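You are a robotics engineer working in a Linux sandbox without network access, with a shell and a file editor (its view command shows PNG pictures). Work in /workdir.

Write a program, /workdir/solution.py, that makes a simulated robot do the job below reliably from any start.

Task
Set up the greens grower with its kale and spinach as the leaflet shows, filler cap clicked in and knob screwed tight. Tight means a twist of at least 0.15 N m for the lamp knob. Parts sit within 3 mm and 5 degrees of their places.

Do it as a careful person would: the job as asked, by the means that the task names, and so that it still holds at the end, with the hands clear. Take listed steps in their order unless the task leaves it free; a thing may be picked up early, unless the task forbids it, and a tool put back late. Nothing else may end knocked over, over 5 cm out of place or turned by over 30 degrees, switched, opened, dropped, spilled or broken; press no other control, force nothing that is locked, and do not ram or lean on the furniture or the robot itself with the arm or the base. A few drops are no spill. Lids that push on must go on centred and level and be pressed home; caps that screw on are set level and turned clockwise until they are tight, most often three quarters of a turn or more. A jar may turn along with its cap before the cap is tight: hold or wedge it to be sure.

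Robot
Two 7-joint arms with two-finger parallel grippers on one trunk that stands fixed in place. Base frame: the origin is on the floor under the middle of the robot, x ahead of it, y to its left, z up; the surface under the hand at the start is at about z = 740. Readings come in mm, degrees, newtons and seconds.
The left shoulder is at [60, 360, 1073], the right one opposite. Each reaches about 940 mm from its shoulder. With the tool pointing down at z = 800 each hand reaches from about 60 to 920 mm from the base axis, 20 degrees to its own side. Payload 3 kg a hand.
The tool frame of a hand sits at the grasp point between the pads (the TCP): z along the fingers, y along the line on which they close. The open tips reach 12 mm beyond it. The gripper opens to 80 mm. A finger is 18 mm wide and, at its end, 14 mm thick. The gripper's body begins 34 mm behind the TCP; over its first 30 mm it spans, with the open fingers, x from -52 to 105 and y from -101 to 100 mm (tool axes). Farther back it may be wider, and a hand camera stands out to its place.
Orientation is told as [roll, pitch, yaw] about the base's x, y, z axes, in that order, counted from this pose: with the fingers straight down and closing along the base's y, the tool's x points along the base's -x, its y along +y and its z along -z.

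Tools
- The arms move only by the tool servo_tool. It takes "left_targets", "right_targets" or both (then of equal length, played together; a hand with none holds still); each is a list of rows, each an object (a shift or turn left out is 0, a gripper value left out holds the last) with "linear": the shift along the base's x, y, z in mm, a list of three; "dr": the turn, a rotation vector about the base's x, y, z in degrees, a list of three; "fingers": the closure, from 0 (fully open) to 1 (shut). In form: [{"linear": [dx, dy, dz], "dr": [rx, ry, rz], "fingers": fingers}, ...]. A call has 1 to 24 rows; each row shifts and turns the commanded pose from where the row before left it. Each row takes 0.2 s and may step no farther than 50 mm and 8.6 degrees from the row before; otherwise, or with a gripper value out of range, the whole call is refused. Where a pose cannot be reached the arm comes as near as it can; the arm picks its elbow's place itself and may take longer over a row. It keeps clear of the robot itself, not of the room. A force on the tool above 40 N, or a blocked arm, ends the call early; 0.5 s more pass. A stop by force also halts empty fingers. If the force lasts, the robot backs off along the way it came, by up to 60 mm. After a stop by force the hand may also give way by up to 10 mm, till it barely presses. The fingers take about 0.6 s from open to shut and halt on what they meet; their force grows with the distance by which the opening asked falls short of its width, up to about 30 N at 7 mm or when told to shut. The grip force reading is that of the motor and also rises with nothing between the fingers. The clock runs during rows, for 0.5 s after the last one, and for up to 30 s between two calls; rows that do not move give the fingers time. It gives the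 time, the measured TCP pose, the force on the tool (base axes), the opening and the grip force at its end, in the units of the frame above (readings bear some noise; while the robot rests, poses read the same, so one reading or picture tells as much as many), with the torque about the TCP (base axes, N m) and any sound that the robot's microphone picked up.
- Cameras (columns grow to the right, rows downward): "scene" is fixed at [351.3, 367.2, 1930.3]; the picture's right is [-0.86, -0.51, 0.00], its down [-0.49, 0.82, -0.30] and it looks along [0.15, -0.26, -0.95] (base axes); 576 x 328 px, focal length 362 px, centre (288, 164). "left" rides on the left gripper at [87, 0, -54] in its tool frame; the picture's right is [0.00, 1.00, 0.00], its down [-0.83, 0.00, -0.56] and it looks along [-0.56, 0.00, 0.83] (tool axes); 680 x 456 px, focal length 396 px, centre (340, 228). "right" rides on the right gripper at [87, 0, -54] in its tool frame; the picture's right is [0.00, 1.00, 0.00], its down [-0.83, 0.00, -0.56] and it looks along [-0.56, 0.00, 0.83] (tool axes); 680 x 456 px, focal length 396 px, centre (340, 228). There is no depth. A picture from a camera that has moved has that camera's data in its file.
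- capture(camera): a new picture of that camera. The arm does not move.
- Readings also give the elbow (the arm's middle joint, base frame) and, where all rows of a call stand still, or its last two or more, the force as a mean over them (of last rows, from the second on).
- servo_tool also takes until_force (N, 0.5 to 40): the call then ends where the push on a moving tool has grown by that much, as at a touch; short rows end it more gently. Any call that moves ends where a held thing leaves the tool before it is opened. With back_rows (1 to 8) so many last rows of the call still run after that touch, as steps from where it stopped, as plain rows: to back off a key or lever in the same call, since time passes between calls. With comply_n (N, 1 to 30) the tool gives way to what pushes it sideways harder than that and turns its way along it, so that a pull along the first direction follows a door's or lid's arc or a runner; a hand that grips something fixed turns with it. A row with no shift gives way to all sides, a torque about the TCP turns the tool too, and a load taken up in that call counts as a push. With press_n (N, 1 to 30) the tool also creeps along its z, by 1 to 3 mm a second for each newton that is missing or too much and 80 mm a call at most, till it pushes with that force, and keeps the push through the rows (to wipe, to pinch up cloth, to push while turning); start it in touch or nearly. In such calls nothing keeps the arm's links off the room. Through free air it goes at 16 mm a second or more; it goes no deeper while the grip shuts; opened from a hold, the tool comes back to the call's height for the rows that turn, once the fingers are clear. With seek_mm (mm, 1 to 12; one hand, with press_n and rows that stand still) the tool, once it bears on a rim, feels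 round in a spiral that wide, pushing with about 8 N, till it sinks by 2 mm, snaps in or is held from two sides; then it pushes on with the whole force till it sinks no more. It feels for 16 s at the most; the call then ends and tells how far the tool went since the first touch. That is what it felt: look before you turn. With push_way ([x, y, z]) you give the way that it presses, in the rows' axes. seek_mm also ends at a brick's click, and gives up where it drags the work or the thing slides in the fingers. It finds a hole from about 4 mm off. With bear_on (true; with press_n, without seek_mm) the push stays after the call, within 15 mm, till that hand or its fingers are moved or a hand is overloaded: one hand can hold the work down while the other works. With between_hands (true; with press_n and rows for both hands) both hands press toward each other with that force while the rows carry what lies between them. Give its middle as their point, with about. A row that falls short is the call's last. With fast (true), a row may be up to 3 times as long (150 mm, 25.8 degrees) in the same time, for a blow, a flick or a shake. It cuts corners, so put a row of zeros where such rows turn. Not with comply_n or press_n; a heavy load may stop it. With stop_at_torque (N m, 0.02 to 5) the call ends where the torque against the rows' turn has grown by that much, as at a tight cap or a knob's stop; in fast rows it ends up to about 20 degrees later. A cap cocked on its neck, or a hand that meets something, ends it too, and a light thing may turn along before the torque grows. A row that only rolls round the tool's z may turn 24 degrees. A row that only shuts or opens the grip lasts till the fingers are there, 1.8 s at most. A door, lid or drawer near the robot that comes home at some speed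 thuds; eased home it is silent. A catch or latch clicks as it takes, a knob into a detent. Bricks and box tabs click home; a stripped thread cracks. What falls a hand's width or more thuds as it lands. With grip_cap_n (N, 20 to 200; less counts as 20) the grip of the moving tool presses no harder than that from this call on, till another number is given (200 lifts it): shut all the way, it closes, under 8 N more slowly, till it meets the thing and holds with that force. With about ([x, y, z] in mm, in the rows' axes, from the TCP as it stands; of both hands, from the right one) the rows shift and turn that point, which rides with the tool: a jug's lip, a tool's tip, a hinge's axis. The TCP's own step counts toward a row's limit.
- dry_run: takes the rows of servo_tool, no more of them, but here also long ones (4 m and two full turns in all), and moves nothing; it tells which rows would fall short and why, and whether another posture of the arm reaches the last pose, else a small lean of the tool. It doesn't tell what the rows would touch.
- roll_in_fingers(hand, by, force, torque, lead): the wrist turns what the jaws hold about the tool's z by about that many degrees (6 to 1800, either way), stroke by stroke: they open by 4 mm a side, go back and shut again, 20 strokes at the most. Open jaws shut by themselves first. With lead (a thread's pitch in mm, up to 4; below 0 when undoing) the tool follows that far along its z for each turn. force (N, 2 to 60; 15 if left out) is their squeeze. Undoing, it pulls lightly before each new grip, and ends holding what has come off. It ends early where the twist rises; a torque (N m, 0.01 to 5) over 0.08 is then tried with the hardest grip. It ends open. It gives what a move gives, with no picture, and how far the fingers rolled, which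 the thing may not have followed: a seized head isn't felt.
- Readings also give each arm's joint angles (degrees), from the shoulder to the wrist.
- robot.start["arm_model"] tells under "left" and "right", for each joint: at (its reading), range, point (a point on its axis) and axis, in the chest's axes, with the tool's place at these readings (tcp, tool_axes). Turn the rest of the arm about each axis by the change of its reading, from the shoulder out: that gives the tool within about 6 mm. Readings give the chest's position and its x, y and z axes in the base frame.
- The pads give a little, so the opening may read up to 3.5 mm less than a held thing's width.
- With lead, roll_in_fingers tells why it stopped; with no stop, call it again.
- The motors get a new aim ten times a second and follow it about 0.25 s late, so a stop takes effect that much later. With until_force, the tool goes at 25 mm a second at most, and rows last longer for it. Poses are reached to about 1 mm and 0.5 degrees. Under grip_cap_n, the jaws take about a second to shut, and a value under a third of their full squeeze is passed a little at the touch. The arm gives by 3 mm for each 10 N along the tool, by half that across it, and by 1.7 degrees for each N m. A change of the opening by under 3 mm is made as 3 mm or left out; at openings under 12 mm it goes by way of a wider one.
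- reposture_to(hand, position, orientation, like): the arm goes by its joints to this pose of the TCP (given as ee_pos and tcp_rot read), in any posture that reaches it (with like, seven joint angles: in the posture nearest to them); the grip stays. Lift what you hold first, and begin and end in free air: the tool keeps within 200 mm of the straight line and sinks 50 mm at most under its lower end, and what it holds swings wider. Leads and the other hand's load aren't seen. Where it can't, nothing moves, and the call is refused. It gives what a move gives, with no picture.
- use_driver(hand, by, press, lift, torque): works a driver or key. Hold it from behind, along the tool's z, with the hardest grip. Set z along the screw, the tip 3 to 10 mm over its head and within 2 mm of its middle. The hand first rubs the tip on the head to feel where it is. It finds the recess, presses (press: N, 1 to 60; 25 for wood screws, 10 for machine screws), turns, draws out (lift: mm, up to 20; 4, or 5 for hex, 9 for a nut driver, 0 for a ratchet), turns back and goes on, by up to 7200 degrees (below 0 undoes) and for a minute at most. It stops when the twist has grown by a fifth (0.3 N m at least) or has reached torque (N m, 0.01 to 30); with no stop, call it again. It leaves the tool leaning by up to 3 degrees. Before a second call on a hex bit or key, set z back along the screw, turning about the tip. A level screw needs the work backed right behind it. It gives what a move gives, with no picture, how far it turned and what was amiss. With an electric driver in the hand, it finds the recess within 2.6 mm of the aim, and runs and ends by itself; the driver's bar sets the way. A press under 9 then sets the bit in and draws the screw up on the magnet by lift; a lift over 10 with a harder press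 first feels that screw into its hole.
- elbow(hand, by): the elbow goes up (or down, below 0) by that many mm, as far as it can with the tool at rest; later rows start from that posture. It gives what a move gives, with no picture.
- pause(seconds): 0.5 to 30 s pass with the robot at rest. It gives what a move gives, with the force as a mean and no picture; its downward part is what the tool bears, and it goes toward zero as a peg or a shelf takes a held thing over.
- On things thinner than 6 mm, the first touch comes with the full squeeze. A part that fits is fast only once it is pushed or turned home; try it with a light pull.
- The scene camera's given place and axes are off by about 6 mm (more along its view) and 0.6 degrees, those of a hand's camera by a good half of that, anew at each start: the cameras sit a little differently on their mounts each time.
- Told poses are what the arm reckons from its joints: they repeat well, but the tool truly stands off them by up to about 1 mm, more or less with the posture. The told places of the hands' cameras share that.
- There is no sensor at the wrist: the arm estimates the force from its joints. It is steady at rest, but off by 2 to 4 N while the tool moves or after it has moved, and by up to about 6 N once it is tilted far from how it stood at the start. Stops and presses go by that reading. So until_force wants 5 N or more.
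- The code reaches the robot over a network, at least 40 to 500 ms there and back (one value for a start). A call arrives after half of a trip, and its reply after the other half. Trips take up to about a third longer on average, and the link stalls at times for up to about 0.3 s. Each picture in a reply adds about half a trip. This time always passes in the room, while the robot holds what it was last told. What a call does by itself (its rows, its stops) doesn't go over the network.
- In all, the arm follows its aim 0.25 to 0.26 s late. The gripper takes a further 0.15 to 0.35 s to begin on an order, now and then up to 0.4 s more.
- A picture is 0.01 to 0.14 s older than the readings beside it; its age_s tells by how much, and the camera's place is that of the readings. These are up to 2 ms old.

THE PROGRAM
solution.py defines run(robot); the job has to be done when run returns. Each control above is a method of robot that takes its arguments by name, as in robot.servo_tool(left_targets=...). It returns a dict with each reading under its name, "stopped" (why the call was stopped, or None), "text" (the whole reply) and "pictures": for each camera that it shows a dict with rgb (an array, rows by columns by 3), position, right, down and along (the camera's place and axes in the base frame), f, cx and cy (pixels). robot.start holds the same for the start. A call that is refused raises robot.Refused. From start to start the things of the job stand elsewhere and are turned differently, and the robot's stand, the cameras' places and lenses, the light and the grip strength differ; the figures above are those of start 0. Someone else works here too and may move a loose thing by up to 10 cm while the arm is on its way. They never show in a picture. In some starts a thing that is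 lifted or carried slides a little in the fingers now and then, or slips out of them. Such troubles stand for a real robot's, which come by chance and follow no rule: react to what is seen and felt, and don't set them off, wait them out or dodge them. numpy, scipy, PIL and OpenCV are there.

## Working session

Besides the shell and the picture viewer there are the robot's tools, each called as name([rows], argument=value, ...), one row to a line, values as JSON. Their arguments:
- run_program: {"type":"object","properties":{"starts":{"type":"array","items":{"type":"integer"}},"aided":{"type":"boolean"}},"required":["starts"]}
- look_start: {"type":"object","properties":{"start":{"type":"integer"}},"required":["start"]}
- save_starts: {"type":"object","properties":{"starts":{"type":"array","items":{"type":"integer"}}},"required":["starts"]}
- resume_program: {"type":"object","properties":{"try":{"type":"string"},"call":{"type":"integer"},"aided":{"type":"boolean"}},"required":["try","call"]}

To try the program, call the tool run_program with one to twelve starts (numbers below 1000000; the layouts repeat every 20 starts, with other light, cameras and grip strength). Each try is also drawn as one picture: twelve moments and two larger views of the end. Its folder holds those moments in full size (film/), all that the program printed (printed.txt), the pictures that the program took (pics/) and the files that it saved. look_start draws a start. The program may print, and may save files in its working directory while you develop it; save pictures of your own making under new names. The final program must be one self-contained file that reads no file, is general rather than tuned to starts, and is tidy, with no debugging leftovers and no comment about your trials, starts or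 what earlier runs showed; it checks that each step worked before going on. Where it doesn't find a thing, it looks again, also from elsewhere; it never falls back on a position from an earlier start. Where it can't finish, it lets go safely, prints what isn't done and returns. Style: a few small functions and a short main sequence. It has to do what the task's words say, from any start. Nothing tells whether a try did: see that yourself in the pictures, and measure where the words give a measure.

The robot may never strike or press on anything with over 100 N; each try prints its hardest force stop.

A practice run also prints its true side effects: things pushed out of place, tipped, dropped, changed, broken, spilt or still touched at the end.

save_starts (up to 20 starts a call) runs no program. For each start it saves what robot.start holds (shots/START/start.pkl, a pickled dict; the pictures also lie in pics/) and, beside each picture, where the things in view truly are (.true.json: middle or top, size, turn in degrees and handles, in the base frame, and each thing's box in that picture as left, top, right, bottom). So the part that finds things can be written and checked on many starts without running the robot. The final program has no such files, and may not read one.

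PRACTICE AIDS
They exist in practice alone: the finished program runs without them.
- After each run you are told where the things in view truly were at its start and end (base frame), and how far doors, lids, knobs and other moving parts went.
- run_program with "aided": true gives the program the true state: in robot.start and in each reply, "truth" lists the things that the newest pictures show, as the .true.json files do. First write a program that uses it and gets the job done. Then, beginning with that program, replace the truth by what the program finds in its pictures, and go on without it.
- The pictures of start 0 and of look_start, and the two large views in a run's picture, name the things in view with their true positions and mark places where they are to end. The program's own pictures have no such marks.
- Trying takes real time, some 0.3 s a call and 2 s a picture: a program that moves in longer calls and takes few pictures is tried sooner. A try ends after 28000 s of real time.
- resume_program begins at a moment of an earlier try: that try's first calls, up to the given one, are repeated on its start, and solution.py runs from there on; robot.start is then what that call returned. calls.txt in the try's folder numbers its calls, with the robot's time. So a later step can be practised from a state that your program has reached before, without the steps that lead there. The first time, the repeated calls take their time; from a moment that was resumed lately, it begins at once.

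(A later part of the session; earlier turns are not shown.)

```bash
cd /workdir && wc -l src/*.py && cat build.sh && cat sm.sh lg.sh resume.sh && ls
```

```text
  145 src/1_geometry.py
  123 src/2_parts.py
  477 src/3_vision.py
  113 src/4_scene.py
  211 src/5_hand.py
  208 src/6_survey.py
  249 src/7_handling.py
  298 src/8_job.py
 1824 total
#!/bin/bash
cd /workdir; cat src/[1-9]*.py > solution.py; [ "$1" = final ] || cat dev.py >> solution.py; python3 -c "import ast;ast.parse(open('solution.py').read())"
#!/bin/bash
# compact summary of runs
for d in /workdir/runs/$1*; do echo "== $(basename $d) $(tail -1 $d/calls.txt|cut -c1-16) step $(grep STEP $d/log.txt|tail -1|cut -d' ' -f3)"; awk '{if($2~/^#/){n=$2}; if($0~/MISHAP|SLID|REFUSED|aside|Error|slide |limit|crack|INJECT|inspect|after seek/){$1=n;print}}' $d/log.txt | sed 's/; the commanded.*//;s/stopped in row//;s/{.*STOP//' | cut -c1-${2:-130} | head -${3:-14}; done
#!/bin/bash
# usage: lg.sh run from to
f=$(ls -d /workdir/runs/$1*|head -1)/log.txt
awk -v a=${2:-0} -v b=${3:-99999} '{if($2~/^#/){n=substr($2,2)+0}; if(n>=a&&n<=b)print}' $f | grep -v capture | sed "s/'grip_cap_n'/cap/;s/'until_force'/until/;s/'//g;s/, /,/g;s/  */ /g;s/: /:/g" | cut -c1-${4:-260}
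#!/bin/bash
# usage: resume.sh RUN step [upto]
cd /workdir; ./build.sh; d=$(ls -d runs/$1*|head -1); f=$d/state$(printf %02d $2).z
echo "_STATE='$(base64 -w0 $f)';_UPTO=${3:-99}" >> solution.py; grep "STEP $2 " $d/log.txt; basename $d
a1.py
a2.py
a3.py
a4.py
a5.py
a6.py
b1.py
b2.py
b3.py
b4.py
b5.py
b6.py
b7.py
build.sh
cache
cal1.pkl
cal1.py
col.py
dev.py
dv.py
e1.py
ed.py
exp1.py
exp2.py
explib.py
geo.py
lab.py
lf.py
lg.sh
m1.py
m10.py
m2.py
m3.py
m4.py
m5.py
m6.py
m7.py
m8.py
m9.py
o1.txt
o2.txt
ov.py
pics
reg.py
reg2.py
reg3.py
resume.sh
runs
shots
sm.sh
solution.py
src
src_v13
src_v14
start0
t1.py
t2.py
t3.py
t4.py
t5.py
t6.py
util.py
v
```

```bash
cd /workdir && cat src/7_handling.py
```

```text
# ---------------------------------------------------------------- taking and putting down

@dataclass
class Grip:
    top: tuple            # where the tool's centre goes when it comes from above, in the part's frame
    side: float = None    # the height on its axis at which it is taken when it lies
    yaws: tuple = (0,)    # 0 closes along the part's y
    force: float = 200
    stands: tuple = (0, 14, 27)     # leans from which it rights itself when let go


GRIPS = {
    TANK: Grip((0, -58, 58)), DECK: Grip((0, -34, 14), yaws=(0, 180)), LAMP: Grip((0, 0, 25.5), yaws=(0, 180)),
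    PUMP: Grip((0, 0, 35), 22, yaws=(90,)), POST: Grip((0, 0, 152), 128), BASKET: Grip((0, 0, 56), 42, stands=(0,)),
    PLUG: Grip((0, 0, 49), 41, force=20, stands=(0,)), DOME: Grip((0, 0, 16), 20, force=20),
    GAUGE: Grip((0, 0, 70), 64), CAP: Grip((0, 0, 21.5), 17), KNOB: Grip((0, 0, 17), 14)}
SLACK = 10     # how much wider than a part the fingers open


@dataclass
class Plan:
    cost: float = np.inf
    thing: Thing = None
    start: np.ndarray = None     # the thing's pose, turned to suit the grasp
    grasp: np.ndarray = None     # the tool in the thing's frame
    goal: np.ndarray = None      # the thing's pose at the end
    short: float = 0             # how far above the goal the fingers have to let go
    rough: bool = False          # whether the thing may turn as the fingers shut


def alike(shape, T, round_turns=36):
    """The poses that look the same as T."""
    return [T @ pose(yaw=a) for a in np.arange(0, 360, 360 / (shape.turns or round_turns))]


def width_at(shape, grasp):
    """How wide the shape is between the fingers."""
    x, y, z = apply(inv(grasp), shape.skin).T
    return 2 * abs(y[(abs(x) < 8) & (abs(y) < 40) & (abs(z) < 10)]).max(initial=0)


def underside(thing):
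    """The heading, in the thing's own frame, of the side on which it lies."""
    under = heading(-thing.pose[2, :3])
    return round(under / 90) * 90 if thing.shape.turns else under


def grasps_from_above(thing):
    grip = GRIPS[thing.shape]
    return [(shifted(pose(*grip.top, yaw=yaw, pitch=lean), UP * rise) @ DOWN, 3 * abs(lean))
            for lean, rise in ((0, 0), (14, 1.5), (-14, 1.5), (26, 2.5), (-26, 2.5)) for yaw in grip.yaws]


def grasps_from_the_side(thing):
    """Grasps with the fingers closing level across a thing that doesn't stand upright."""
    shape, slope = thing.shape, tilt(thing.pose)
    side = pose(z=GRIPS[shape].side if slope < 125 else shape.middle[2], yaw=underside(thing))
    return [(shifted(side @ pose(pitch=-lean), thing.pose[2, :3] * rise) @ pose(yaw=yaw) @ DOWN,
             abs(lean - slope / 2) + 4 * rise)
            for lean in slope - np.array([54, 45, 34, 24, 12, 0, -20])
            for rise in (2.5, 5, 7.5, 10, 12.5) for yaw in (0, 180)]


def rough_grasps(thing):
    """Grasps from every side, which squeeze the thing square but serve to carry it clear."""
    middle = apply(thing.pose, thing.shape.solids[0].middle)
    for yaw, lean in itertools.product(range(0, 360, 15), ((0, 0), (0, 25), (0, -25), (15, 0), (-15, 0))):
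        tool = pose(*middle, *lean, yaw) @ DOWN
        width = width_at(thing.shape, inv(thing.pose) @ tool)
        for rise in (3, 8, 14, 21):
            grasp = inv(thing.pose) @ shifted(tool, UP * rise)
            held = width_at(thing.shape, grasp)
            if held < 60 and (thing.shape.turns or held > 0.97 * width):
                yield grasp, 3 * held + 2 * rise + length(lean)


def ways_to_hold(thing, rough):
    """The thing's like poses, and grasps in its frame with how awkward they are, the best first."""
    shape, starts = thing.shape, alike(thing.shape, thing.pose)
    if rough:
        starts, grasps = [thing.pose], rough_grasps(thing)
    elif thing.lying and GRIPS[shape].side:
        starts, grasps = [T for T in starts if length(T[2] - thing.pose[2]) < 0.15], grasps_from_the_side(thing)
    else:
        grasps = grasps_from_above(thing)
    grasps = [(grasp, awkward) for grasp, awkward in grasps
              if shape.distance(apply(grasp, HAND_SKIN)).min() > 4 and width_at(shape, grasp) > 9]
    return starts, sorted(grasps, key=lambda pair: pair[1])


def plan(hand, thing, goals, shorts=(0,), level=False, rough=False):
    """The handiest way to take the thing to one of the goals; with level, only with the tool along its axis."""
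    best = Plan()
    starts, grasps = ways_to_hold(thing, rough)
    for grasp, awkward in grasps:
        if awkward >= best.cost or level and grasp[2, 2] > -0.99:
            break
        gap = width_at(thing.shape, grasp) + SLACK
        take = awkward + hand.costs([T @ grasp for T in starts], gap, [thing])
        for short in shorts:
            if take.min() + short < best.cost:
                put = short + hand.costs([shifted(T, UP * short) @ grasp for T in goals], gap, [thing],
                                         Thing(thing.shape, inv(grasp)))
                if take.min() + put.min() < best.cost:
                    best = Plan(take.min() + put.min(), thing, starts[take.argmin()], grasp,
                                goals[put.argmin()], short, rough)
    return best


def see_part(hand, thing):
    """Measures a loose thing from close by; one that isn't there is struck off."""
    view, wobble = hand.look(), 0.2 if tilt(thing.pose) < 3 else 2
    fit([thing], [view], (4, 4, 0.6, wobble, wobble, 4), hand.scene.things, reaches=(12, 8, 5, 3, 2))
    if thing.support < 0.45 or merit(thing, [view], hand.scene.things) < 0.2:
        if thing.shape is not TANK:
            hand.scene.strike_off(thing)
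        raise Mishap(f"the {thing.shape.name} is not where it was")
    before, thing.pose = thing.pose, right_way_round(thing, [view])
    if thing.pose is not before:
        raise Mishap(f"the {thing.shape.name} lies another way round")
    if thing.shape is PLUG:
        before, thing.greenness = thing.greenness, greenness(thing, [view]) + thing.greenness / 4
        if before * thing.greenness < 0:
            raise Mishap("the plug is of the other kind")


def release(hand, rise=40):
    hand.open(hand.width + SLACK)
    hand.lift(rise, step=15)


def seize(hand, thing, grasp, rough=False):
    """Comes down on the thing, looking at it on the way, and shuts the fingers on it."""
    over = shifted(thing.pose @ grasp, UP * 60)
    hand.travel(over)
    hand.width = width_at(thing.shape, grasp)
    hand.open(hand.width + SLACK)
    hand.go(over)
    see_part(hand, thing)
    goal = thing.pose @ grasp
    hand.go(shifted(goal, UP * 30))
    if hand.move(goal, step=6, until_force=8):
        if hand.pose[2, 3] > goal[2, 3] + 4:
            raise Mishap(f"the fingers touched something above the {thing.shape.name}")
        hand.lift(2)
    hand.shut(GRIPS[thing.shape].force)
    if not (8 if rough else max(hand.width - 5, 1.5)) < hand.gap < hand.width + 2.5:
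        release(hand)
        raise Mishap(f"the fingers missed the {thing.shape.name}")
    hand.width = hand.gap


def pick(hand, way):
    thing = way.thing
    thing.pose = way.start
    seize(hand, thing, way.grasp, way.rough)
    held = inv(hand.pose) @ thing.pose
    held[1, 3] -= apply(held, way.grasp[:3, 3])[1]
    hand.scene.strike_off(thing)
    hand.load, hand.source = Thing(thing.shape, held, greenness=thing.greenness), thing.pose
    hand.lift(30, step=12)


def see_load(hand, views):
    """Measures how the load sits in the fingers, in which it may have slid or turned."""
    shape, tool, best = hand.load.shape, hand.pose, (0.35, hand.pose @ hand.load.pose)
    droop = 2 if shape in (DECK, LAMP) else 0.5
    slips = [(slid, 0) for slid in (0, 3, 7, 11, 15)] + list(itertools.product((0, 6, 12), (-8, 8, -18, 18)))
    for slid, turned in slips:
        load = Thing(shape, shifted(tool @ pose(pitch=turned) @ hand.load.pose, -UP * slid))
        deep = 2.5 if slid or turned else 0.3 * len(views) ** 2
        doubt = (2.5, 1, deep, droop, 5, 1) if turned else (1.5, 1, deep, droop, 0.5 * len(views), 0.7)
        fit([load], views, doubt, hand.scene.grower, reaches=(12, 8, 5, 3.5), axes=tool[:3, :3])
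        rating = load.support - 0.1 * bool(slid or turned) - 0.1 * bool(turned)
        if rating > best[0]:
            best = rating, load.pose
            if slid or turned: note("SLID?", shape.name, slid, turned, round(rating, 2))
        if best[0] > 0.8:
            break
    hand.load.pose = inv(tool) @ best[1]
    return Thing(shape, best[1])


def tool_for(hand, goal):
    """The tool pose that puts the load at the goal."""
    return goal @ inv(hand.load.pose)


def put_down(hand, goal):
    hand.travel(tool_for(hand, goal))
    if tilt(hand.load.pose) > 150:
        see_load(hand, [hand.look()])
    hand.go(shifted(tool_for(hand, goal), UP * 25))
    hand.move(shifted(tool_for(hand, goal), -UP), step=4, until_force=5)
    thing = Thing(hand.load.shape, goal, greenness=hand.load.greenness)
    hand.scene.loose.append(thing)
    release(hand)
    return thing


def free_spots(hand, thing, owner):
    """Roomy spots on the table that both this hand and the thing's owner reach."""
    room = np.minimum(room_in(hand.scene.bare([thing])), thing.shape.size / 2 + 90)
    handy = room - abs(length(MAP - owner.shoulder[:2]) - 560) / 5 - length(MAP - thing.middle[:2]) / 50
    handy[(room < thing.shape.size / 2 + 15) | (abs(length(MAP - hand.shoulder[:2]) - 570) > 190)] = -np.inf
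    for _ in range(3):
        if handy.max() > -np.inf:
            spot = MAP[np.unravel_index(handy.argmax(), handy.shape)]
            handy[length(MAP - spot) < 100] = -np.inf
            yield spot


def set_aside(hand, thing, owner, lean, rough):
    """Lays the thing, at that lean, where its owner takes it easily; tells whether it could."""
    rest = resting(thing.shape, lean, underside(thing), TABLE)
    for spot in free_spots(hand, thing, owner):
        yaws = heading(owner.shoulder[:2] - spot) + (np.arange(-60, 61, 20) if lean > 45 else np.arange(0, 360, 20))
        way = plan(hand, thing, [pose(*spot, yaw=yaw) @ rest for yaw in yaws], (0, 3), rough=rough)
        if way.cost < np.inf:
            note("aside", hand.side, thing.shape.name, round(tilt(thing.pose)), "to", round(lean), rough, spot)
            pick(hand, way)
            laid = put_down(hand, shifted(way.goal, UP * way.short))
            hand.scene.strike_off(laid)
            inspect(owner, laid)
            return True
    return False


def tidy_up(thing, owner):
    """Stands the thing up on a free spot, or else lays it there; tells whether either hand could."""
    if thing.shape in (GAUGE, POST):
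        leans = [max(thing.shape.leans)]
    elif tilt(thing.pose) > 125:
        leans = [90, 105]
    else:
        leans = GRIPS[thing.shape].stands + (90,) * int(thing.lying)
    ways = [(lean, False) for lean in leans] + [(tilt(thing.pose) * thing.lying, True)]
    return any(set_aside(hand, thing, owner, *way) for hand in (owner, owner.other) for way in ways)


def make_way(hand, thing):
    """Puts the thing, or else a neighbour that hems it in, somewhere better."""
    near = [t for t in hand.scene.loose if length(t.middle - thing.middle) < 60 + t.shape.size / 2]
    near.sort(key=lambda t: length(t.middle - thing.middle))
    if not any(tidy_up(t, hand if t.shape in KIT[hand.side] else hand.other) for t in near):
        hand.scene.strike_off(thing)
        raise Mishap(f"there is no way to take the {thing.shape.name}")
```

```bash
cd /workdir && cat src/8_job.py
```

```text
# ---------------------------------------------------------------- bringing the tank within reach

def strain(scene, hands, poses):
    """How hard it is for the arms to reach the seats at each of the tank's poses."""
    seats = [(*xy, 0) for xy in (*BASKET_HOLES, GAUGE_HOLE, FILLER_HOLE, PUMP_FRAME, SOCKET)]
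    seats = np.array([apply(T, seats)[:, :2] for T in poses])
    left, right = (length(seats - hand.shoulder[:2]) for hand in hands)
    excess = [right.max(1) - 770, right[:, -1] - 745, left[:, -2:].max(1) - 745,
              400 - np.minimum(left[:, -2:].min(1), right.min(1)), 120 - room_in(~scene.leaflet)[cells(seats)].min(1)]
    return [1, 2, 2, 2, 2] @ np.maximum(excess, 0)


def better_spots(scene, hands):
    """The poses to which the tank can slide to be easier to work on, best first."""
    tank = scene.fitted(TANK)
    bare, outline = scene.bare(scene.grower), TANK.skin[TANK.skin[:, 2] < 1][::3]
    room = room_in(bare) - room_in(~bare)

    def slid(x, y, turn):
        return shifted(pose(yaw=turn) @ shifted(tank.pose, -tank.middle), tank.middle + [x, y, 0])

    moves = grid_in((-320, -260, -40), (60, 160, 40), 10)
    gain = (strain(scene, hands, [tank.pose]) - strain(scene, hands, [slid(*move) for move in moves])
            - 15 - length(moves * [1, 1, 3]) / 15)
    for move in moves[np.argsort(-gain)[:(gain > 0).sum()]]:
        gaps = [room[cells(apply(slid(*move * part), outline))].min() for part in np.linspace(0, 1, 9)]
        if min(gaps) >= min(gaps[0], 10) - 2 and gaps[-1] > 8:
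            yield slid(*move)


def slide_tank(hand):
    """Slides the tank by a wall or by its socket to where the arms work better; tells whether it did."""
    scene, tank = hand.scene, hand.scene.fitted(TANK)
    holds = [(0, -58, 58, 0), (-40, 58, 58, 0), (40, 58, 58, 0), (-128, 0, 58, 90), (128, 0, 58, 90)]
    grasps = [pose(x, y, z, yaw=yaw + flip) @ pose(**lean) @ DOWN
              for x, y, z, yaw in (holds if scene.base is tank else [(*SOCKET, 54, 90)])
              for flip in (0, 180) for lean in ({}, {"pitch": 18}, {"pitch": -18})]
    for goal in itertools.islice(better_spots(scene, (hand, hand.other)), 20):
        way, gap = (inv(tank.pose) @ goal)[:3, 3], width_at(TANK, grasps[0]) + SLACK
        cost = (hand.costs([tank.pose @ grasp for grasp in grasps], gap, [tank])
                + hand.costs([goal @ grasp for grasp in grasps], gap, scene.grower))
        cost += [abs(np.cross(grasp[:3, 3], way)[2]) / length(way) + 2 * (180 - tilt(grasp)) for grasp in grasps]
        if cost.min() < np.inf:
            grasp = grasps[cost.argmin()]
            note("slide", way.round(), turn_between(tank.pose, goal).round(), grasp[:3, 3])
            seize(hand, tank, grasp)
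            hand.move(goal @ grasp, step=10)
            scene.shift_grower(levelled(hand.aim @ inv(grasp), TABLE) @ inv(tank.pose))
            release(hand)
            return True
    return False


def bring_near(hand):
    """Slides the tank, if need be, till both arms reach all its seats."""
    for _ in range(4):
        try:
            if not slide_tank(hand):
                return
        except Mishap as mishap:
            note("MISHAP", mishap)
        hand.scene.chart(find_grower(hand))


# ---------------------------------------------------------------- fitting the parts

@dataclass(eq=False)
class Seat:
    shape: Shape
    on: Shape                # the part that takes it
    place: np.ndarray        # its pose in that part's frame
    depth: float             # how far it goes in
    shorts: tuple = (0,)     # from how far above its place it may slide in by itself
    leaves: int = 0          # 1 for spinach, -1 for kale
    grips: float = 0         # how far above its place its snap or thread begins
    sags: float = 0          # by how many mm and degrees it may sag in its seat

    @property
    def name(self):
        return ("", "spinach ", "kale ")[self.leaves] + self.shape.name

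    def pose_in(self, scene):
        return levelled(scene.fitted(self.on).pose @ self.place)


STEPS = [
    Seat(PUMP, TANK, pose(*PUMP_FRAME, 7), 8),
    Seat(DECK, TANK, pose(z=75), 8),
    *(Seat(BASKET, DECK, pose(*xy, -40), 40, (0, 12, 20)) for xy in BASKET_HOLES),
    *(Seat(PLUG, DECK, pose(*xy, -36), 48, (14, 20, 27), int(np.sign(xy[0]))) for xy in BASKET_HOLES),
    *(Seat(DOME, DECK, pose(*xy, 3), 10) for xy in BASKET_HOLES),
    Seat(GAUGE, DECK, pose(*GAUGE_HOLE, -56), 56, (0, 12)),
    Seat(CAP, DECK, pose(*FILLER_HOLE, -7.3), 7.3, grips=3),
    Seat(POST, TANK, pose(*SOCKET, 20), 42),
    Seat(LAMP, POST, pose(z=170), 35, sags=3),
    Seat(KNOB, LAMP, pose(z=24), 11, grips=9)]


def choose(hand, seat):
    """The best plan for one of the loose parts that fit the seat, and those parts."""
    scene = hand.scene
    parts = [t for t in scene.loose if t.shape is seat.shape and t.greenness * seat.leaves >= 0]
    if not parts:
        raise Mishap(f"no {seat.name} is in sight")
    goals = alike(seat.shape, seat.pose_in(scene), 18)
    plans = [plan(hand, part, goals, seat.shorts, seat.shape is KNOB) for part in parts]
    note("plan", seat.name, [round(min(p.cost, 9999)) for p in plans])
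    return min(plans, key=lambda p: p.cost), parts


def feel_home(hand, seat, home, short, seek):
    """Lowers the load into its seat, with seek feeling round for the hole; tells whether it is in."""
    def is_in():
        return hand.pose[2, 3] - home[2, 3] - short - seat.grips < (9 if seat.depth > 20 and not short else 2)

    hand.go(shifted(home, UP * (seat.depth + 4)), step=10)
    touched = hand.move(shifted(home, UP * (short or -12)), step=4 if seat.depth > 20 else 2, until_force=6)
    note("depth", seat.name, (hand.pose[:3, 3] - home[:3, 3]).round(2))
    if seek and not is_in() and seat.shape is not PLUG:
        hand.press(8, seek_mm=4)
        note("depth after seek", seat.name, (hand.pose[:3, 3] - home[:3, 3]).round(2))
    return bool(touched or short) and is_in()


def click_in(hand):
    for force in (26, 30):
        if not re.search("snap|click", hand.heard):
            hand.press(force, 2)
    if not re.search("snap|click", hand.heard):
        raise Mishap("the filler cap did not click in")


def screw_tight(hand, home):
    hand.load = None
    for _ in range(5):
        stopped = hand.call(hand.robot.roll_in_fingers, hand=hand.side, by=1200, force=25, torque=0.22, lead=1.25)
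        hand.aim = hand.pose
        note("screw", (hand.pose[:3, 3] - home[:3, 3]).round(2))
        if stopped and "torque" in stopped:
            return
    raise Mishap("the knob does not get tight")


def observe(hand, seat, helped):
    """Measures the load and its seat; helped, by the other hand's camera as well."""
    scene, host = hand.scene, hand.scene.fitted(seat.on)
    views = [hand.look()] if tilt(hand.load.pose) > 150 else []
    if helped or not views:
        views += watch(hand, seat.pose_in(scene)[:3, 3] + UP * seat.depth)
    if not views:
        return
    load = see_load(hand, views)
    if seat.shape is DECK and not helped:
        return
    there = see_grower(scene, views, 3, load)
    if host is not scene.base:
        there = see_fitted(scene, host, views, load) or there and host.shape is TANK
    if not there:
        raise Mishap("the grower is not where it was")


def insert(hand, seat, way):
    """Sets the load into its seat and lets go."""
    scene = hand.scene
    turn = inv(seat.pose_in(scene)) @ way.goal

    def home():
        return tool_for(hand, seat.pose_in(scene) @ turn)

    hand.travel(shifted(home(), UP * (seat.depth + 30)))
    if tilt(hand.load.pose) > 150:
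        observe(hand, seat, helped=False)
    for attempt in range(3):
        hand.go(shifted(home(), UP * (seat.depth + 22)))
        observe(hand, seat, helped=attempt > 0)
        hand.heard, scene.highest = "", max(scene.top, Thing(seat.shape, way.goal).top)
        if feel_home(hand, seat, home(), way.short, seek=attempt > 0):
            break
        hand.lift(seat.depth + 8, step=10)
    else:
        raise Mishap(f"the {seat.name} does not go in")
    if seat.shape is CAP:
        click_in(hand)
    if seat.shape is KNOB:
        screw_tight(hand, home())
    release(hand, 50)


def seated(scene, seat, views):
    """Tells whether the views show a part in the seat, and if so adds it to the grower."""
    due = seat.pose_in(scene)
    part = Thing(seat.shape, due)
    if seat.shape is PLUG:
        face = grid_in((-7, -7, 50), (7, 7, 50), 2)
        shares = [colour_share(part, views, colour, face) for colour in ("soil", "leaf", "purple")]
        note("plant", np.round(shares, 2))
        good = sum(shares) > 0.4
    else:
        fit([part], views, (2, 2, 2, 3, 3, 3), scene.things, reaches=(10, 7, 5, 3, 2))
        off, askew = length((part.pose - due)[:3, 3]), tilt(inv(due) @ part.pose)
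        note("seated", seat.name, (part.pose - due)[:3, 3].round(1), round(askew, 1), round(part.support, 2), round(colour_share(part, views), 2))
        good = part.support > 0.5 and colour_share(part, views) > 0.2 and off < 3.5 + seat.sags and askew < 5 + seat.sags
    if good:
        scene.grower.append(Thing(seat.shape, part.pose if seat.sags else due, seat=seat))
    return good


def install(hand, seat):
    """Fits one part and looks that it sits right."""
    scene = hand.scene
    if seat.shape in (DECK, POST):
        see_fitted(scene, scene.fitted(TANK), find_grower(hand))
    for _ in range(5):
        way, parts = choose(hand, seat)
        if way.cost < np.inf:
            break
        make_way(hand, min(parts, key=lambda part: tilt(part.pose)))
    else:
        raise Mishap(f"there is no way to fit the {seat.name}")
    pick(hand, way)
    insert(hand, seat, way)
    if not (tilt(hand.aim) > 150 and seated(scene, seat, [hand.look()]) or seated(scene, seat, find_grower(hand))):
        raise Mishap(f"the {seat.name} is not seen in its place")


def recover(hand, seat):
    """After a mishap: puts back what is held, and looks what is where now."""
    scene, spot = hand.scene, hand.pose[:3, 3] * [1, 1, 0] + UP * (TABLE + 30)
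    for holder in (hand, hand.other):
        if holder.load:
            put_down(holder, holder.source)
    views = find_grower(hand) + views_around(hand, spot, 3, 340, 8)
    if seat.shape in missing(hand) and not seat.grips:
        seated(scene, seat, views)
    domes = [t for t in scene.grower if t.shape is DOME and not scene.fitted(LAMP)]
    for thing in scene.loose + domes:
        if not borne_out(thing, views, scene.things):
            note("struck", brief(thing))
            scene.strike_off(thing)
    take_stock(hand, views, 0)
    if not scene.fitted(POST):
        bring_near(hand if hand.side == "left" else hand.other)


def to_do(scene):
    return [seat for seat in STEPS if not any(thing.seat is seat for thing in scene.grower)]


def assemble(left, right):
    """Takes the leaflet's steps in their order, and tries again after a mishap."""
    setbacks, troubled = Counter(), False
    while to_do(left.scene):
        seat = to_do(left.scene)[0]
        try:
            (recover if troubled else install)(left if seat.shape in KIT["left"] else right, seat)
            troubled = False
        except Mishap as mishap:
            note("MISHAP", mishap)
            setbacks[seat] += 1
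            troubled = True
            if setbacks[seat] > 7:
                raise


def prepare(left, right):
    scene, left_views = left.scene, survey_left(left)
    large = list(scene.loose)
    scene.loose += find(KIT["right"], scene.past_leaflet(left_views), zone_around(scene.base.middle, 300), scene.things)
    note("near", [brief(t) for t in scene.loose])
    bring_near(left)
    scene.loose = large
    take_stock(right, survey_right(right), 1)
    take_stock(left, left_views, 1)


def withdraw(hand):
    """Lays down what the hand still holds and takes the hand away."""
    try:
        if hand.load:
            put_down(hand, hand.source)
        hand.park()
    except Mishap as mishap:
        print(f"The {hand.side} hand could not be withdrawn: {mishap}.")


def run(robot):
    scene = Scene()
    left, right = Hand(robot, "left", scene), Hand(robot, "right", scene)
    left.other, right.other = right, left
    try:
        prepare(left, right)
        assemble(left, right)
    except Mishap as mishap:
        print(f"Stopped, as {mishap}. Not fitted: {', '.join(seat.name for seat in to_do(scene))}.")
    withdraw(right)
    withdraw(left)
```

```bash
cd /workdir && cat src/5_hand.py src/4_scene.py
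```

```text
# ---------------------------------------------------------------- the arms

HAND_BODY = [
    Solid([(a * x, b * 102, z) for a in (-1, 1) for b in (-1, 1) for x, z in ((24, -32), (33, -48), (33, -105))]),
    box((-54, -30), (-18, 18), (-80, -36)), box((72, 107), (-17, 17), (-77, -34)),
    box((30, 80), (-9, 9), (-92, -53)), lathe((50, -105), (90, -120), (90, -160), (60, -260))]
HAND_SKIN = np.vstack([solid.skin(step) for solid, step in zip(HAND_BODY, (10, 10, 8, 10, 18))])
LENS, SIGHT = np.array([[87, 0, -54], [-0.56, 0, 0.83]])
MARGINS, CROWDING = (0, 2, 4, 8), np.array([150, 40, 15])


def spins(axes, degrees):
    """Rotation matrices about one axis, for many angles."""
    return Rotation.from_rotvec(np.outer(degrees, axes), degrees=True).as_matrix()


class Hand:
    def __init__(self, robot, side, scene):
        self.robot, self.side, self.scene, self.reply = robot, side, scene, robot.start
        self.sign = 1 if side == "left" else -1
        self.model = {k: np.array(v, float) for k, v in robot.start["arm_model"][side].items()}
        self.chest = np.array(robot.start["chest position"], float)
        self.shoulder = self.chest + self.model["point"][0]
        self.mount, self.woods = np.zeros(6), []
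        self.rigs = []           # the camera's pose in the tool frame, as told at each picture
        self.pose = self.aim = self.read_pose()
        self.other = None        # the other hand
        self.load = None         # the thing in the fingers, posed in the tool frame
        self.width = 0           # of what the fingers are to hold
        self.source = None       # where the load was taken from
        self.heard = ""
        self.refused = []        # goals to which the arm found no way

    def reading(self, name):
        return np.array(self.reply[f"{self.side}_{name}"], float)

    def read_pose(self):
        return pose(*self.reading("ee_pos"), *self.reading("tcp_rot")) @ DOWN

    @property
    def gap(self):
        return float(self.reading("finger_gap"))

    def call(self, control, **arguments):
        """Uses one of the robot's controls; returns why it stopped, if it did."""
        try:
            self.reply = control(**arguments)
        except self.robot.Refused as refusal:
            raise Refusal(f"the robot refused: {refusal}") from None
        self.pose = self.read_pose()
        self.heard += self.reply["text"].partition("heard")[2]
        if self.load and (self.gap < self.width - 5 or "left the tool" in str(self.reply["stopped"])):
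            name, self.load, self.aim = self.load.shape.name, None, self.pose
            raise Mishap(f"the {name} slipped out")
        return self.reply["stopped"]

    def forward(self, joints):
        """The tool's places, axes and Jacobians for many sets of joint angles."""
        m = self.model
        R, t = np.tile(np.eye(3), (len(joints), 1, 1)), np.tile(self.chest, (len(joints), 1))
        points, axes = [], []
        for axis, point, angles in zip(m["axis"], m["point"], (joints - m["at"]).T):
            points.append(R @ point + t), axes.append(R @ axis)
            R = R @ spins(axis, angles)
            t = points[-1] - R @ point
        tip, points, axes = R @ m["tcp"] + t, np.stack(points, 1), np.stack(axes, 1)
        jacobian = np.concatenate([np.cross(axes, tip[:, None] - points) / 300, axes], 2)
        return tip, R @ m["tool_axes"].T, jacobian.transpose(0, 2, 1)

    def admits(self, poses):
        """Which tool poses keep the wrist off the robot's body, and are like none that was refused."""
        wrists = poses[:, :3, 3] - 250 * poses[:, :3, 2]
        fine = (length(wrists - self.shoulder * [1, -1, 1]) > 230) & (length(wrists[:, :2]) > 200)
        for T in self.refused:
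            fine &= abs((poses - T) / [0.25, 0.25, 0.25, 40]).max((1, 2)) > 1
        return fine

    def postures(self, poses):
        """Elbow-up joint angles for each pose, and how awkward they are (inf if out of reach)."""
        goals = np.repeat(np.array(poses), 3, axis=0)
        low, high = self.model["range"].T + [[8], [-8]]
        joints = np.tile([0.0, 15, 0, 120, 0, 60, 0], (len(goals), 1))
        joints[:, 0] = -self.sign * heading((goals[:, :3, 3] - self.shoulder).T)
        joints[:, 6] = np.tile([-150, -45, 60], len(poses))
        for _ in range(40):
            tip, R, J = self.forward(joints)
            error = np.c_[(goals[:, :3, 3] - tip) / 300,
                          Rotation.from_matrix(goals[:, :3, :3] @ R.transpose(0, 2, 1)).as_rotvec()]
            relax = (-np.radians(joints) * [0, 0, 0.4, 0, 0.05, 0, 0])[..., None]
            Jt = J.transpose(0, 2, 1)
            step = relax + Jt @ np.linalg.solve(J @ Jt + 1e-4 * np.eye(6), error[..., None] - J @ relax)
            step = np.degrees(step[..., 0])
            joints = np.clip(joints + step / np.maximum(1, abs(step).max(1, keepdims=True) / 25), low, high)
        cramped = np.maximum(0, 25 - np.minimum(joints - low, high - joints)).sum(1)
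        cost = abs(joints) @ [0, 0, 1, 0, 0.2, 0, 0.1] + 2 * cramped
        cost = np.where((length(error) < 3e-3) & self.admits(goals), cost, np.inf).reshape(-1, 3)
        return joints.reshape(-1, 3, 7)[np.arange(len(cost)), cost.argmin(1)], cost.min(1)

    def cruising_height(self, tool, load=None):
        """The height at which the hand and its load pass over all the parts."""
        points = np.vstack([HAND_SKIN, [0, 0, 30]] + ([apply(load.pose, load.shape.corners)] if load else []))
        return self.scene.top + 60 - (points @ tool[2, :3]).min()

    def costs(self, poses, gap, but=(), load=None):
        """How ill each tool pose suits: inf if it is out of reach or the hand would touch something."""
        top = self.scene.obstacles(but) + 1
        skin = np.vstack([HAND_SKIN] + [finger.skin(4) for finger in fingers(gap)])
        points = np.array([apply(T, skin) for T in poses])
        under = cells(points)
        tight = np.array([(points[..., 2] < cv2.dilate(top, disc(m))[under]).any(1) for m in MARGINS])
        cost = np.where(tight[0], np.inf, CROWDING @ tight[1:])
        free = np.flatnonzero(~tight[0])
        if len(free):
            low = [poses[i] for i in free]
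            high = [shifted(T, UP * max(60, self.cruising_height(T, load) - T[2, 3])) for T in low]
            cost[free] += self.postures(low + high)[1].reshape(2, -1).max(0)
        return cost

    def reposture(self, goal):
        joints, cost = self.postures([goal])
        if np.isinf(cost[0]):
            raise Mishap("a pose is out of reach")
        angles = Rotation.from_matrix((goal @ DOWN)[:3, :3]).as_euler("xyz", degrees=True)
        stopped = self.call(self.robot.reposture_to, hand=self.side, position=goal[:3, 3].tolist(),
                            orientation=angles.tolist(), like=joints[0].tolist())
        self.aim = self.pose if stopped else goal
        if stopped:
            raise Mishap(stopped)

    def swing(self, goal):
        """Goes through free air by the joints; with a load, the first part straight if they find no way."""
        for part in (1 / 3, 1 / 2, 1, 0):
            try:
                return self.reposture(goal)
            except Refusal:
                if not (part and self.load):
                    self.refused.append(goal)
                    raise
            turned = motion([0, 0, 0, *turn_between(self.aim, goal) * part]) @ shifted(self.aim, -self.aim[:3, 3])
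            self.go(shifted(turned, (self.aim + (goal - self.aim) * part)[:3, 3]))
            self.aim = self.pose

    def servo(self, rows, **options):
        return self.call(self.robot.servo_tool, **{f"{self.side}_targets": rows}, **options)

    def move(self, goal, step=40, **options):
        """Goes straight to the goal; returns why it stopped short, if it did."""
        shift, turn = goal[:3, 3] - self.aim[:3, 3], turn_between(self.aim, goal)
        count = int(max(length(shift) / step, length(turn) / 8)) + 1
        row = {"linear": (shift / count).tolist(), "dr": (turn / count).tolist()}
        for done in range(0, count, 24):
            stopped = self.servo([row] * min(24, count - done), **options)
            if stopped:
                self.aim = self.pose
                return stopped
        self.aim = goal
        return None

    def go(self, goal, step=40, **options):
        stopped = self.move(goal, step, **options)
        if stopped:
            raise Mishap(stopped)

    def lift(self, by, step=40):
        self.go(shifted(self.aim, UP * by), step)

    def cruise(self, goal):
        """Up above everything and across till it is over the goal."""
        here, there = (self.cruising_height(T, self.load) for T in (self.aim, goal))
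        if self.aim[2, 3] < here - 2:
            self.lift(here - self.aim[2, 3])
        self.swing(shifted(goal, UP * max(0, there - goal[2, 3])))

    def park(self):
        goal = pose(380, 540 * self.sign, 1060) @ DOWN
        if length((self.aim - goal)[:3, 3]) > 20:
            self.cruise(goal)

    def travel(self, goal):
        """Goes to above the goal, once the other hand, if it is idle, is out of the way."""
        if not self.other.load:
            self.other.park()
        self.cruise(goal)

    def open(self, gap):
        self.load = None
        self.servo([{"fingers": float(np.clip(1 - gap / 80, 0, 1))}])

    def shut(self, force=200):
        self.servo([{"fingers": 1.0}, {}], grip_cap_n=force)

    def press(self, force, seconds=0.6, **options):
        """Pushes straight down with that force."""
        self.servo([{}] * int(seconds / 0.2 + 0.5), press_n=force, push_way=[0, 0, -1], **options)
        self.aim = self.pose

    def look(self):
        """Takes a picture; its place gives the tool's pose with less noise than the readings do."""
        picture = self.robot.capture(camera=self.side)["pictures"][self.side]
        self.rigs.append(inv(self.read_pose()) @ camera_pose(picture))
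        self.pose = camera_pose(picture) @ inv(np.mean(self.rigs, axis=0))
        return View(picture, self.mount, self.woods, self.pose, self.gap)

    def eyeing(self, point, distance, yaw, pitch):
        """The tool pose, above everything, at which its camera looks at the point from at least that far."""
        tool = pose(pitch=pitch, yaw=yaw) @ DOWN
        lens, sight = apply(tool, [LENS, SIGHT])
        distance = max(distance, (point[2] - lens[2] - self.cruising_height(tool)) / sight[2])
        return shifted(tool, point - lens - distance * sight)


# ---------------------------------------------------------------- what is where

MAP_LOW, MAP_CELLS, MAP_CELL = np.array([100.0, -800.0]), np.array([500, 850]), 2.0
MAP = MAP_LOW + MAP_CELL * np.moveaxis(np.indices(MAP_CELLS), 0, -1)


def disc(radius):
    return cv2.getStructuringElement(cv2.MORPH_ELLIPSE, (int(radius / MAP_CELL) * 2 + 1,) * 2)


def cells(points):
    """The map's cells under these points."""
    index = np.clip(np.round((points[..., :2] - MAP_LOW) / MAP_CELL).astype(int), 0, MAP_CELLS - 1)
    return index[..., 0], index[..., 1]


def heights(things):
    """A map of the tops of these things."""
    top = np.zeros(MAP_CELLS, np.float32)
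    for thing in things:
        for solid in thing.shape.solids:
            patch = tuple(slice(c.min(), c.max() + 1) for c in cells(apply(thing.pose, solid.corners)))
            top[patch] = np.maximum(top[patch], solid.top(thing.pose, MAP[patch]))
    return top


def tidy(mask, fill, keep):
    """The mask with small gaps filled and small patches left out."""
    mask = cv2.morphologyEx(mask.astype(np.uint8), cv2.MORPH_CLOSE, disc(fill))
    return cv2.morphologyEx(mask, cv2.MORPH_OPEN, disc(keep)) > 0


def room_in(mask):
    """How far each cell of the mask is from its border."""
    return MAP_CELL * cv2.distanceTransform(mask.astype(np.uint8), cv2.DIST_L2, 5)


class Scene:
    def __init__(self):
        self.loose, self.grower = [], []
        self.wood, self.mat, self.white, self.leaflet = np.zeros((4, *MAP_CELLS), bool)
        self.ground = np.full(MAP_CELLS, TABLE, np.float32)
        self.highest = TABLE + 90     # up to where something may stand
        self.least = 0.36             # the rating from which a lost part counts as found

    @property
    def things(self):
        return self.loose + self.grower

    @property
    def top(self):
        return max([self.highest] + [t.top for t in self.things])

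    def fitted(self, shape):
        return next((t for t in self.grower if t.shape is shape), None)

    @property
    def base(self):
        """The part by which the grower is best seen."""
        return self.fitted(DECK) or self.fitted(TANK)

    def chart(self, views):
        """Adds to the maps of the table, the mats and the leaflet, which leans away from the robot."""
        def shown(colour, z):
            return np.max([from_above(v, colour, MAP_LOW, MAP_CELLS, z, MAP_CELL)[0] for v in views], 0) > 0.6

        self.wood |= tidy(shown("wood", TABLE) | (heights(self.things) > 0), 16, 4)
        self.mat |= tidy(shown("mat", MAT), 44, 30)
        self.white |= shown("white", TABLE)
        taken = cv2.dilate(heights(self.things), disc(12)) > 0
        self.leaflet = tidy(self.white & ~self.wood & ~self.mat & ~taken, 12, 44)
        slope = TABLE + np.minimum(300, 30 + 4 * MAP_CELL * np.cumsum(self.leaflet, axis=0))
        self.ground = np.select([self.leaflet, self.mat], [slope, MAT], TABLE).astype(np.float32)

    def past_leaflet(self, views):
        """The views with the leaflet, whose pictures look like parts, blotted out."""
        mask = cv2.dilate(self.leaflet.astype(np.float32), disc(6))
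        return [v.only(1 - cv2.warpPerspective(mask, v.warp(MAP_LOW, TABLE, MAP_CELL), v.clear.shape[::-1]))
                for v in views]

    def around_mats(self, margin):
        """The corners of the mats' surroundings, which reach farther towards the robot."""
        low, high = np.percentile(MAP[self.mat if self.mat.any() else self.wood], (0.5, 99.5), axis=0)
        return low - margin - [80, 0], high + margin

    def on_table(self, zone):
        low, high = self.around_mats(170)
        return np.maximum(zone[0], low), np.minimum(zone[1], high), zone[2]

    def floor(self):
        """The height below which no part can lie: the ground, and the fitted deck but for its holes."""
        deck = self.fitted(DECK)
        if not deck:
            return self.ground
        holes = [length(MAP - apply(deck.pose, [*xy, 0])[:2]) < r for r, xy in HOLES]
        return np.maximum(self.ground, heights([deck]) * ~np.any(holes, axis=0))

    def obstacles(self, but=()):
        return np.maximum(self.ground, heights([t for t in self.things if t not in but]))

    def bare(self, but=()):
        """Where the table itself is free."""
        low, high = self.around_mats(120)
        return self.wood & (self.obstacles(but) <= TABLE) & ((MAP > low) & (MAP < high)).all(-1)

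    def strike_off(self, thing):
        (self.loose if thing in self.loose else self.grower).remove(thing)

    def shift_grower(self, change):
        for thing in self.grower:
            thing.pose = change @ thing.pose
```

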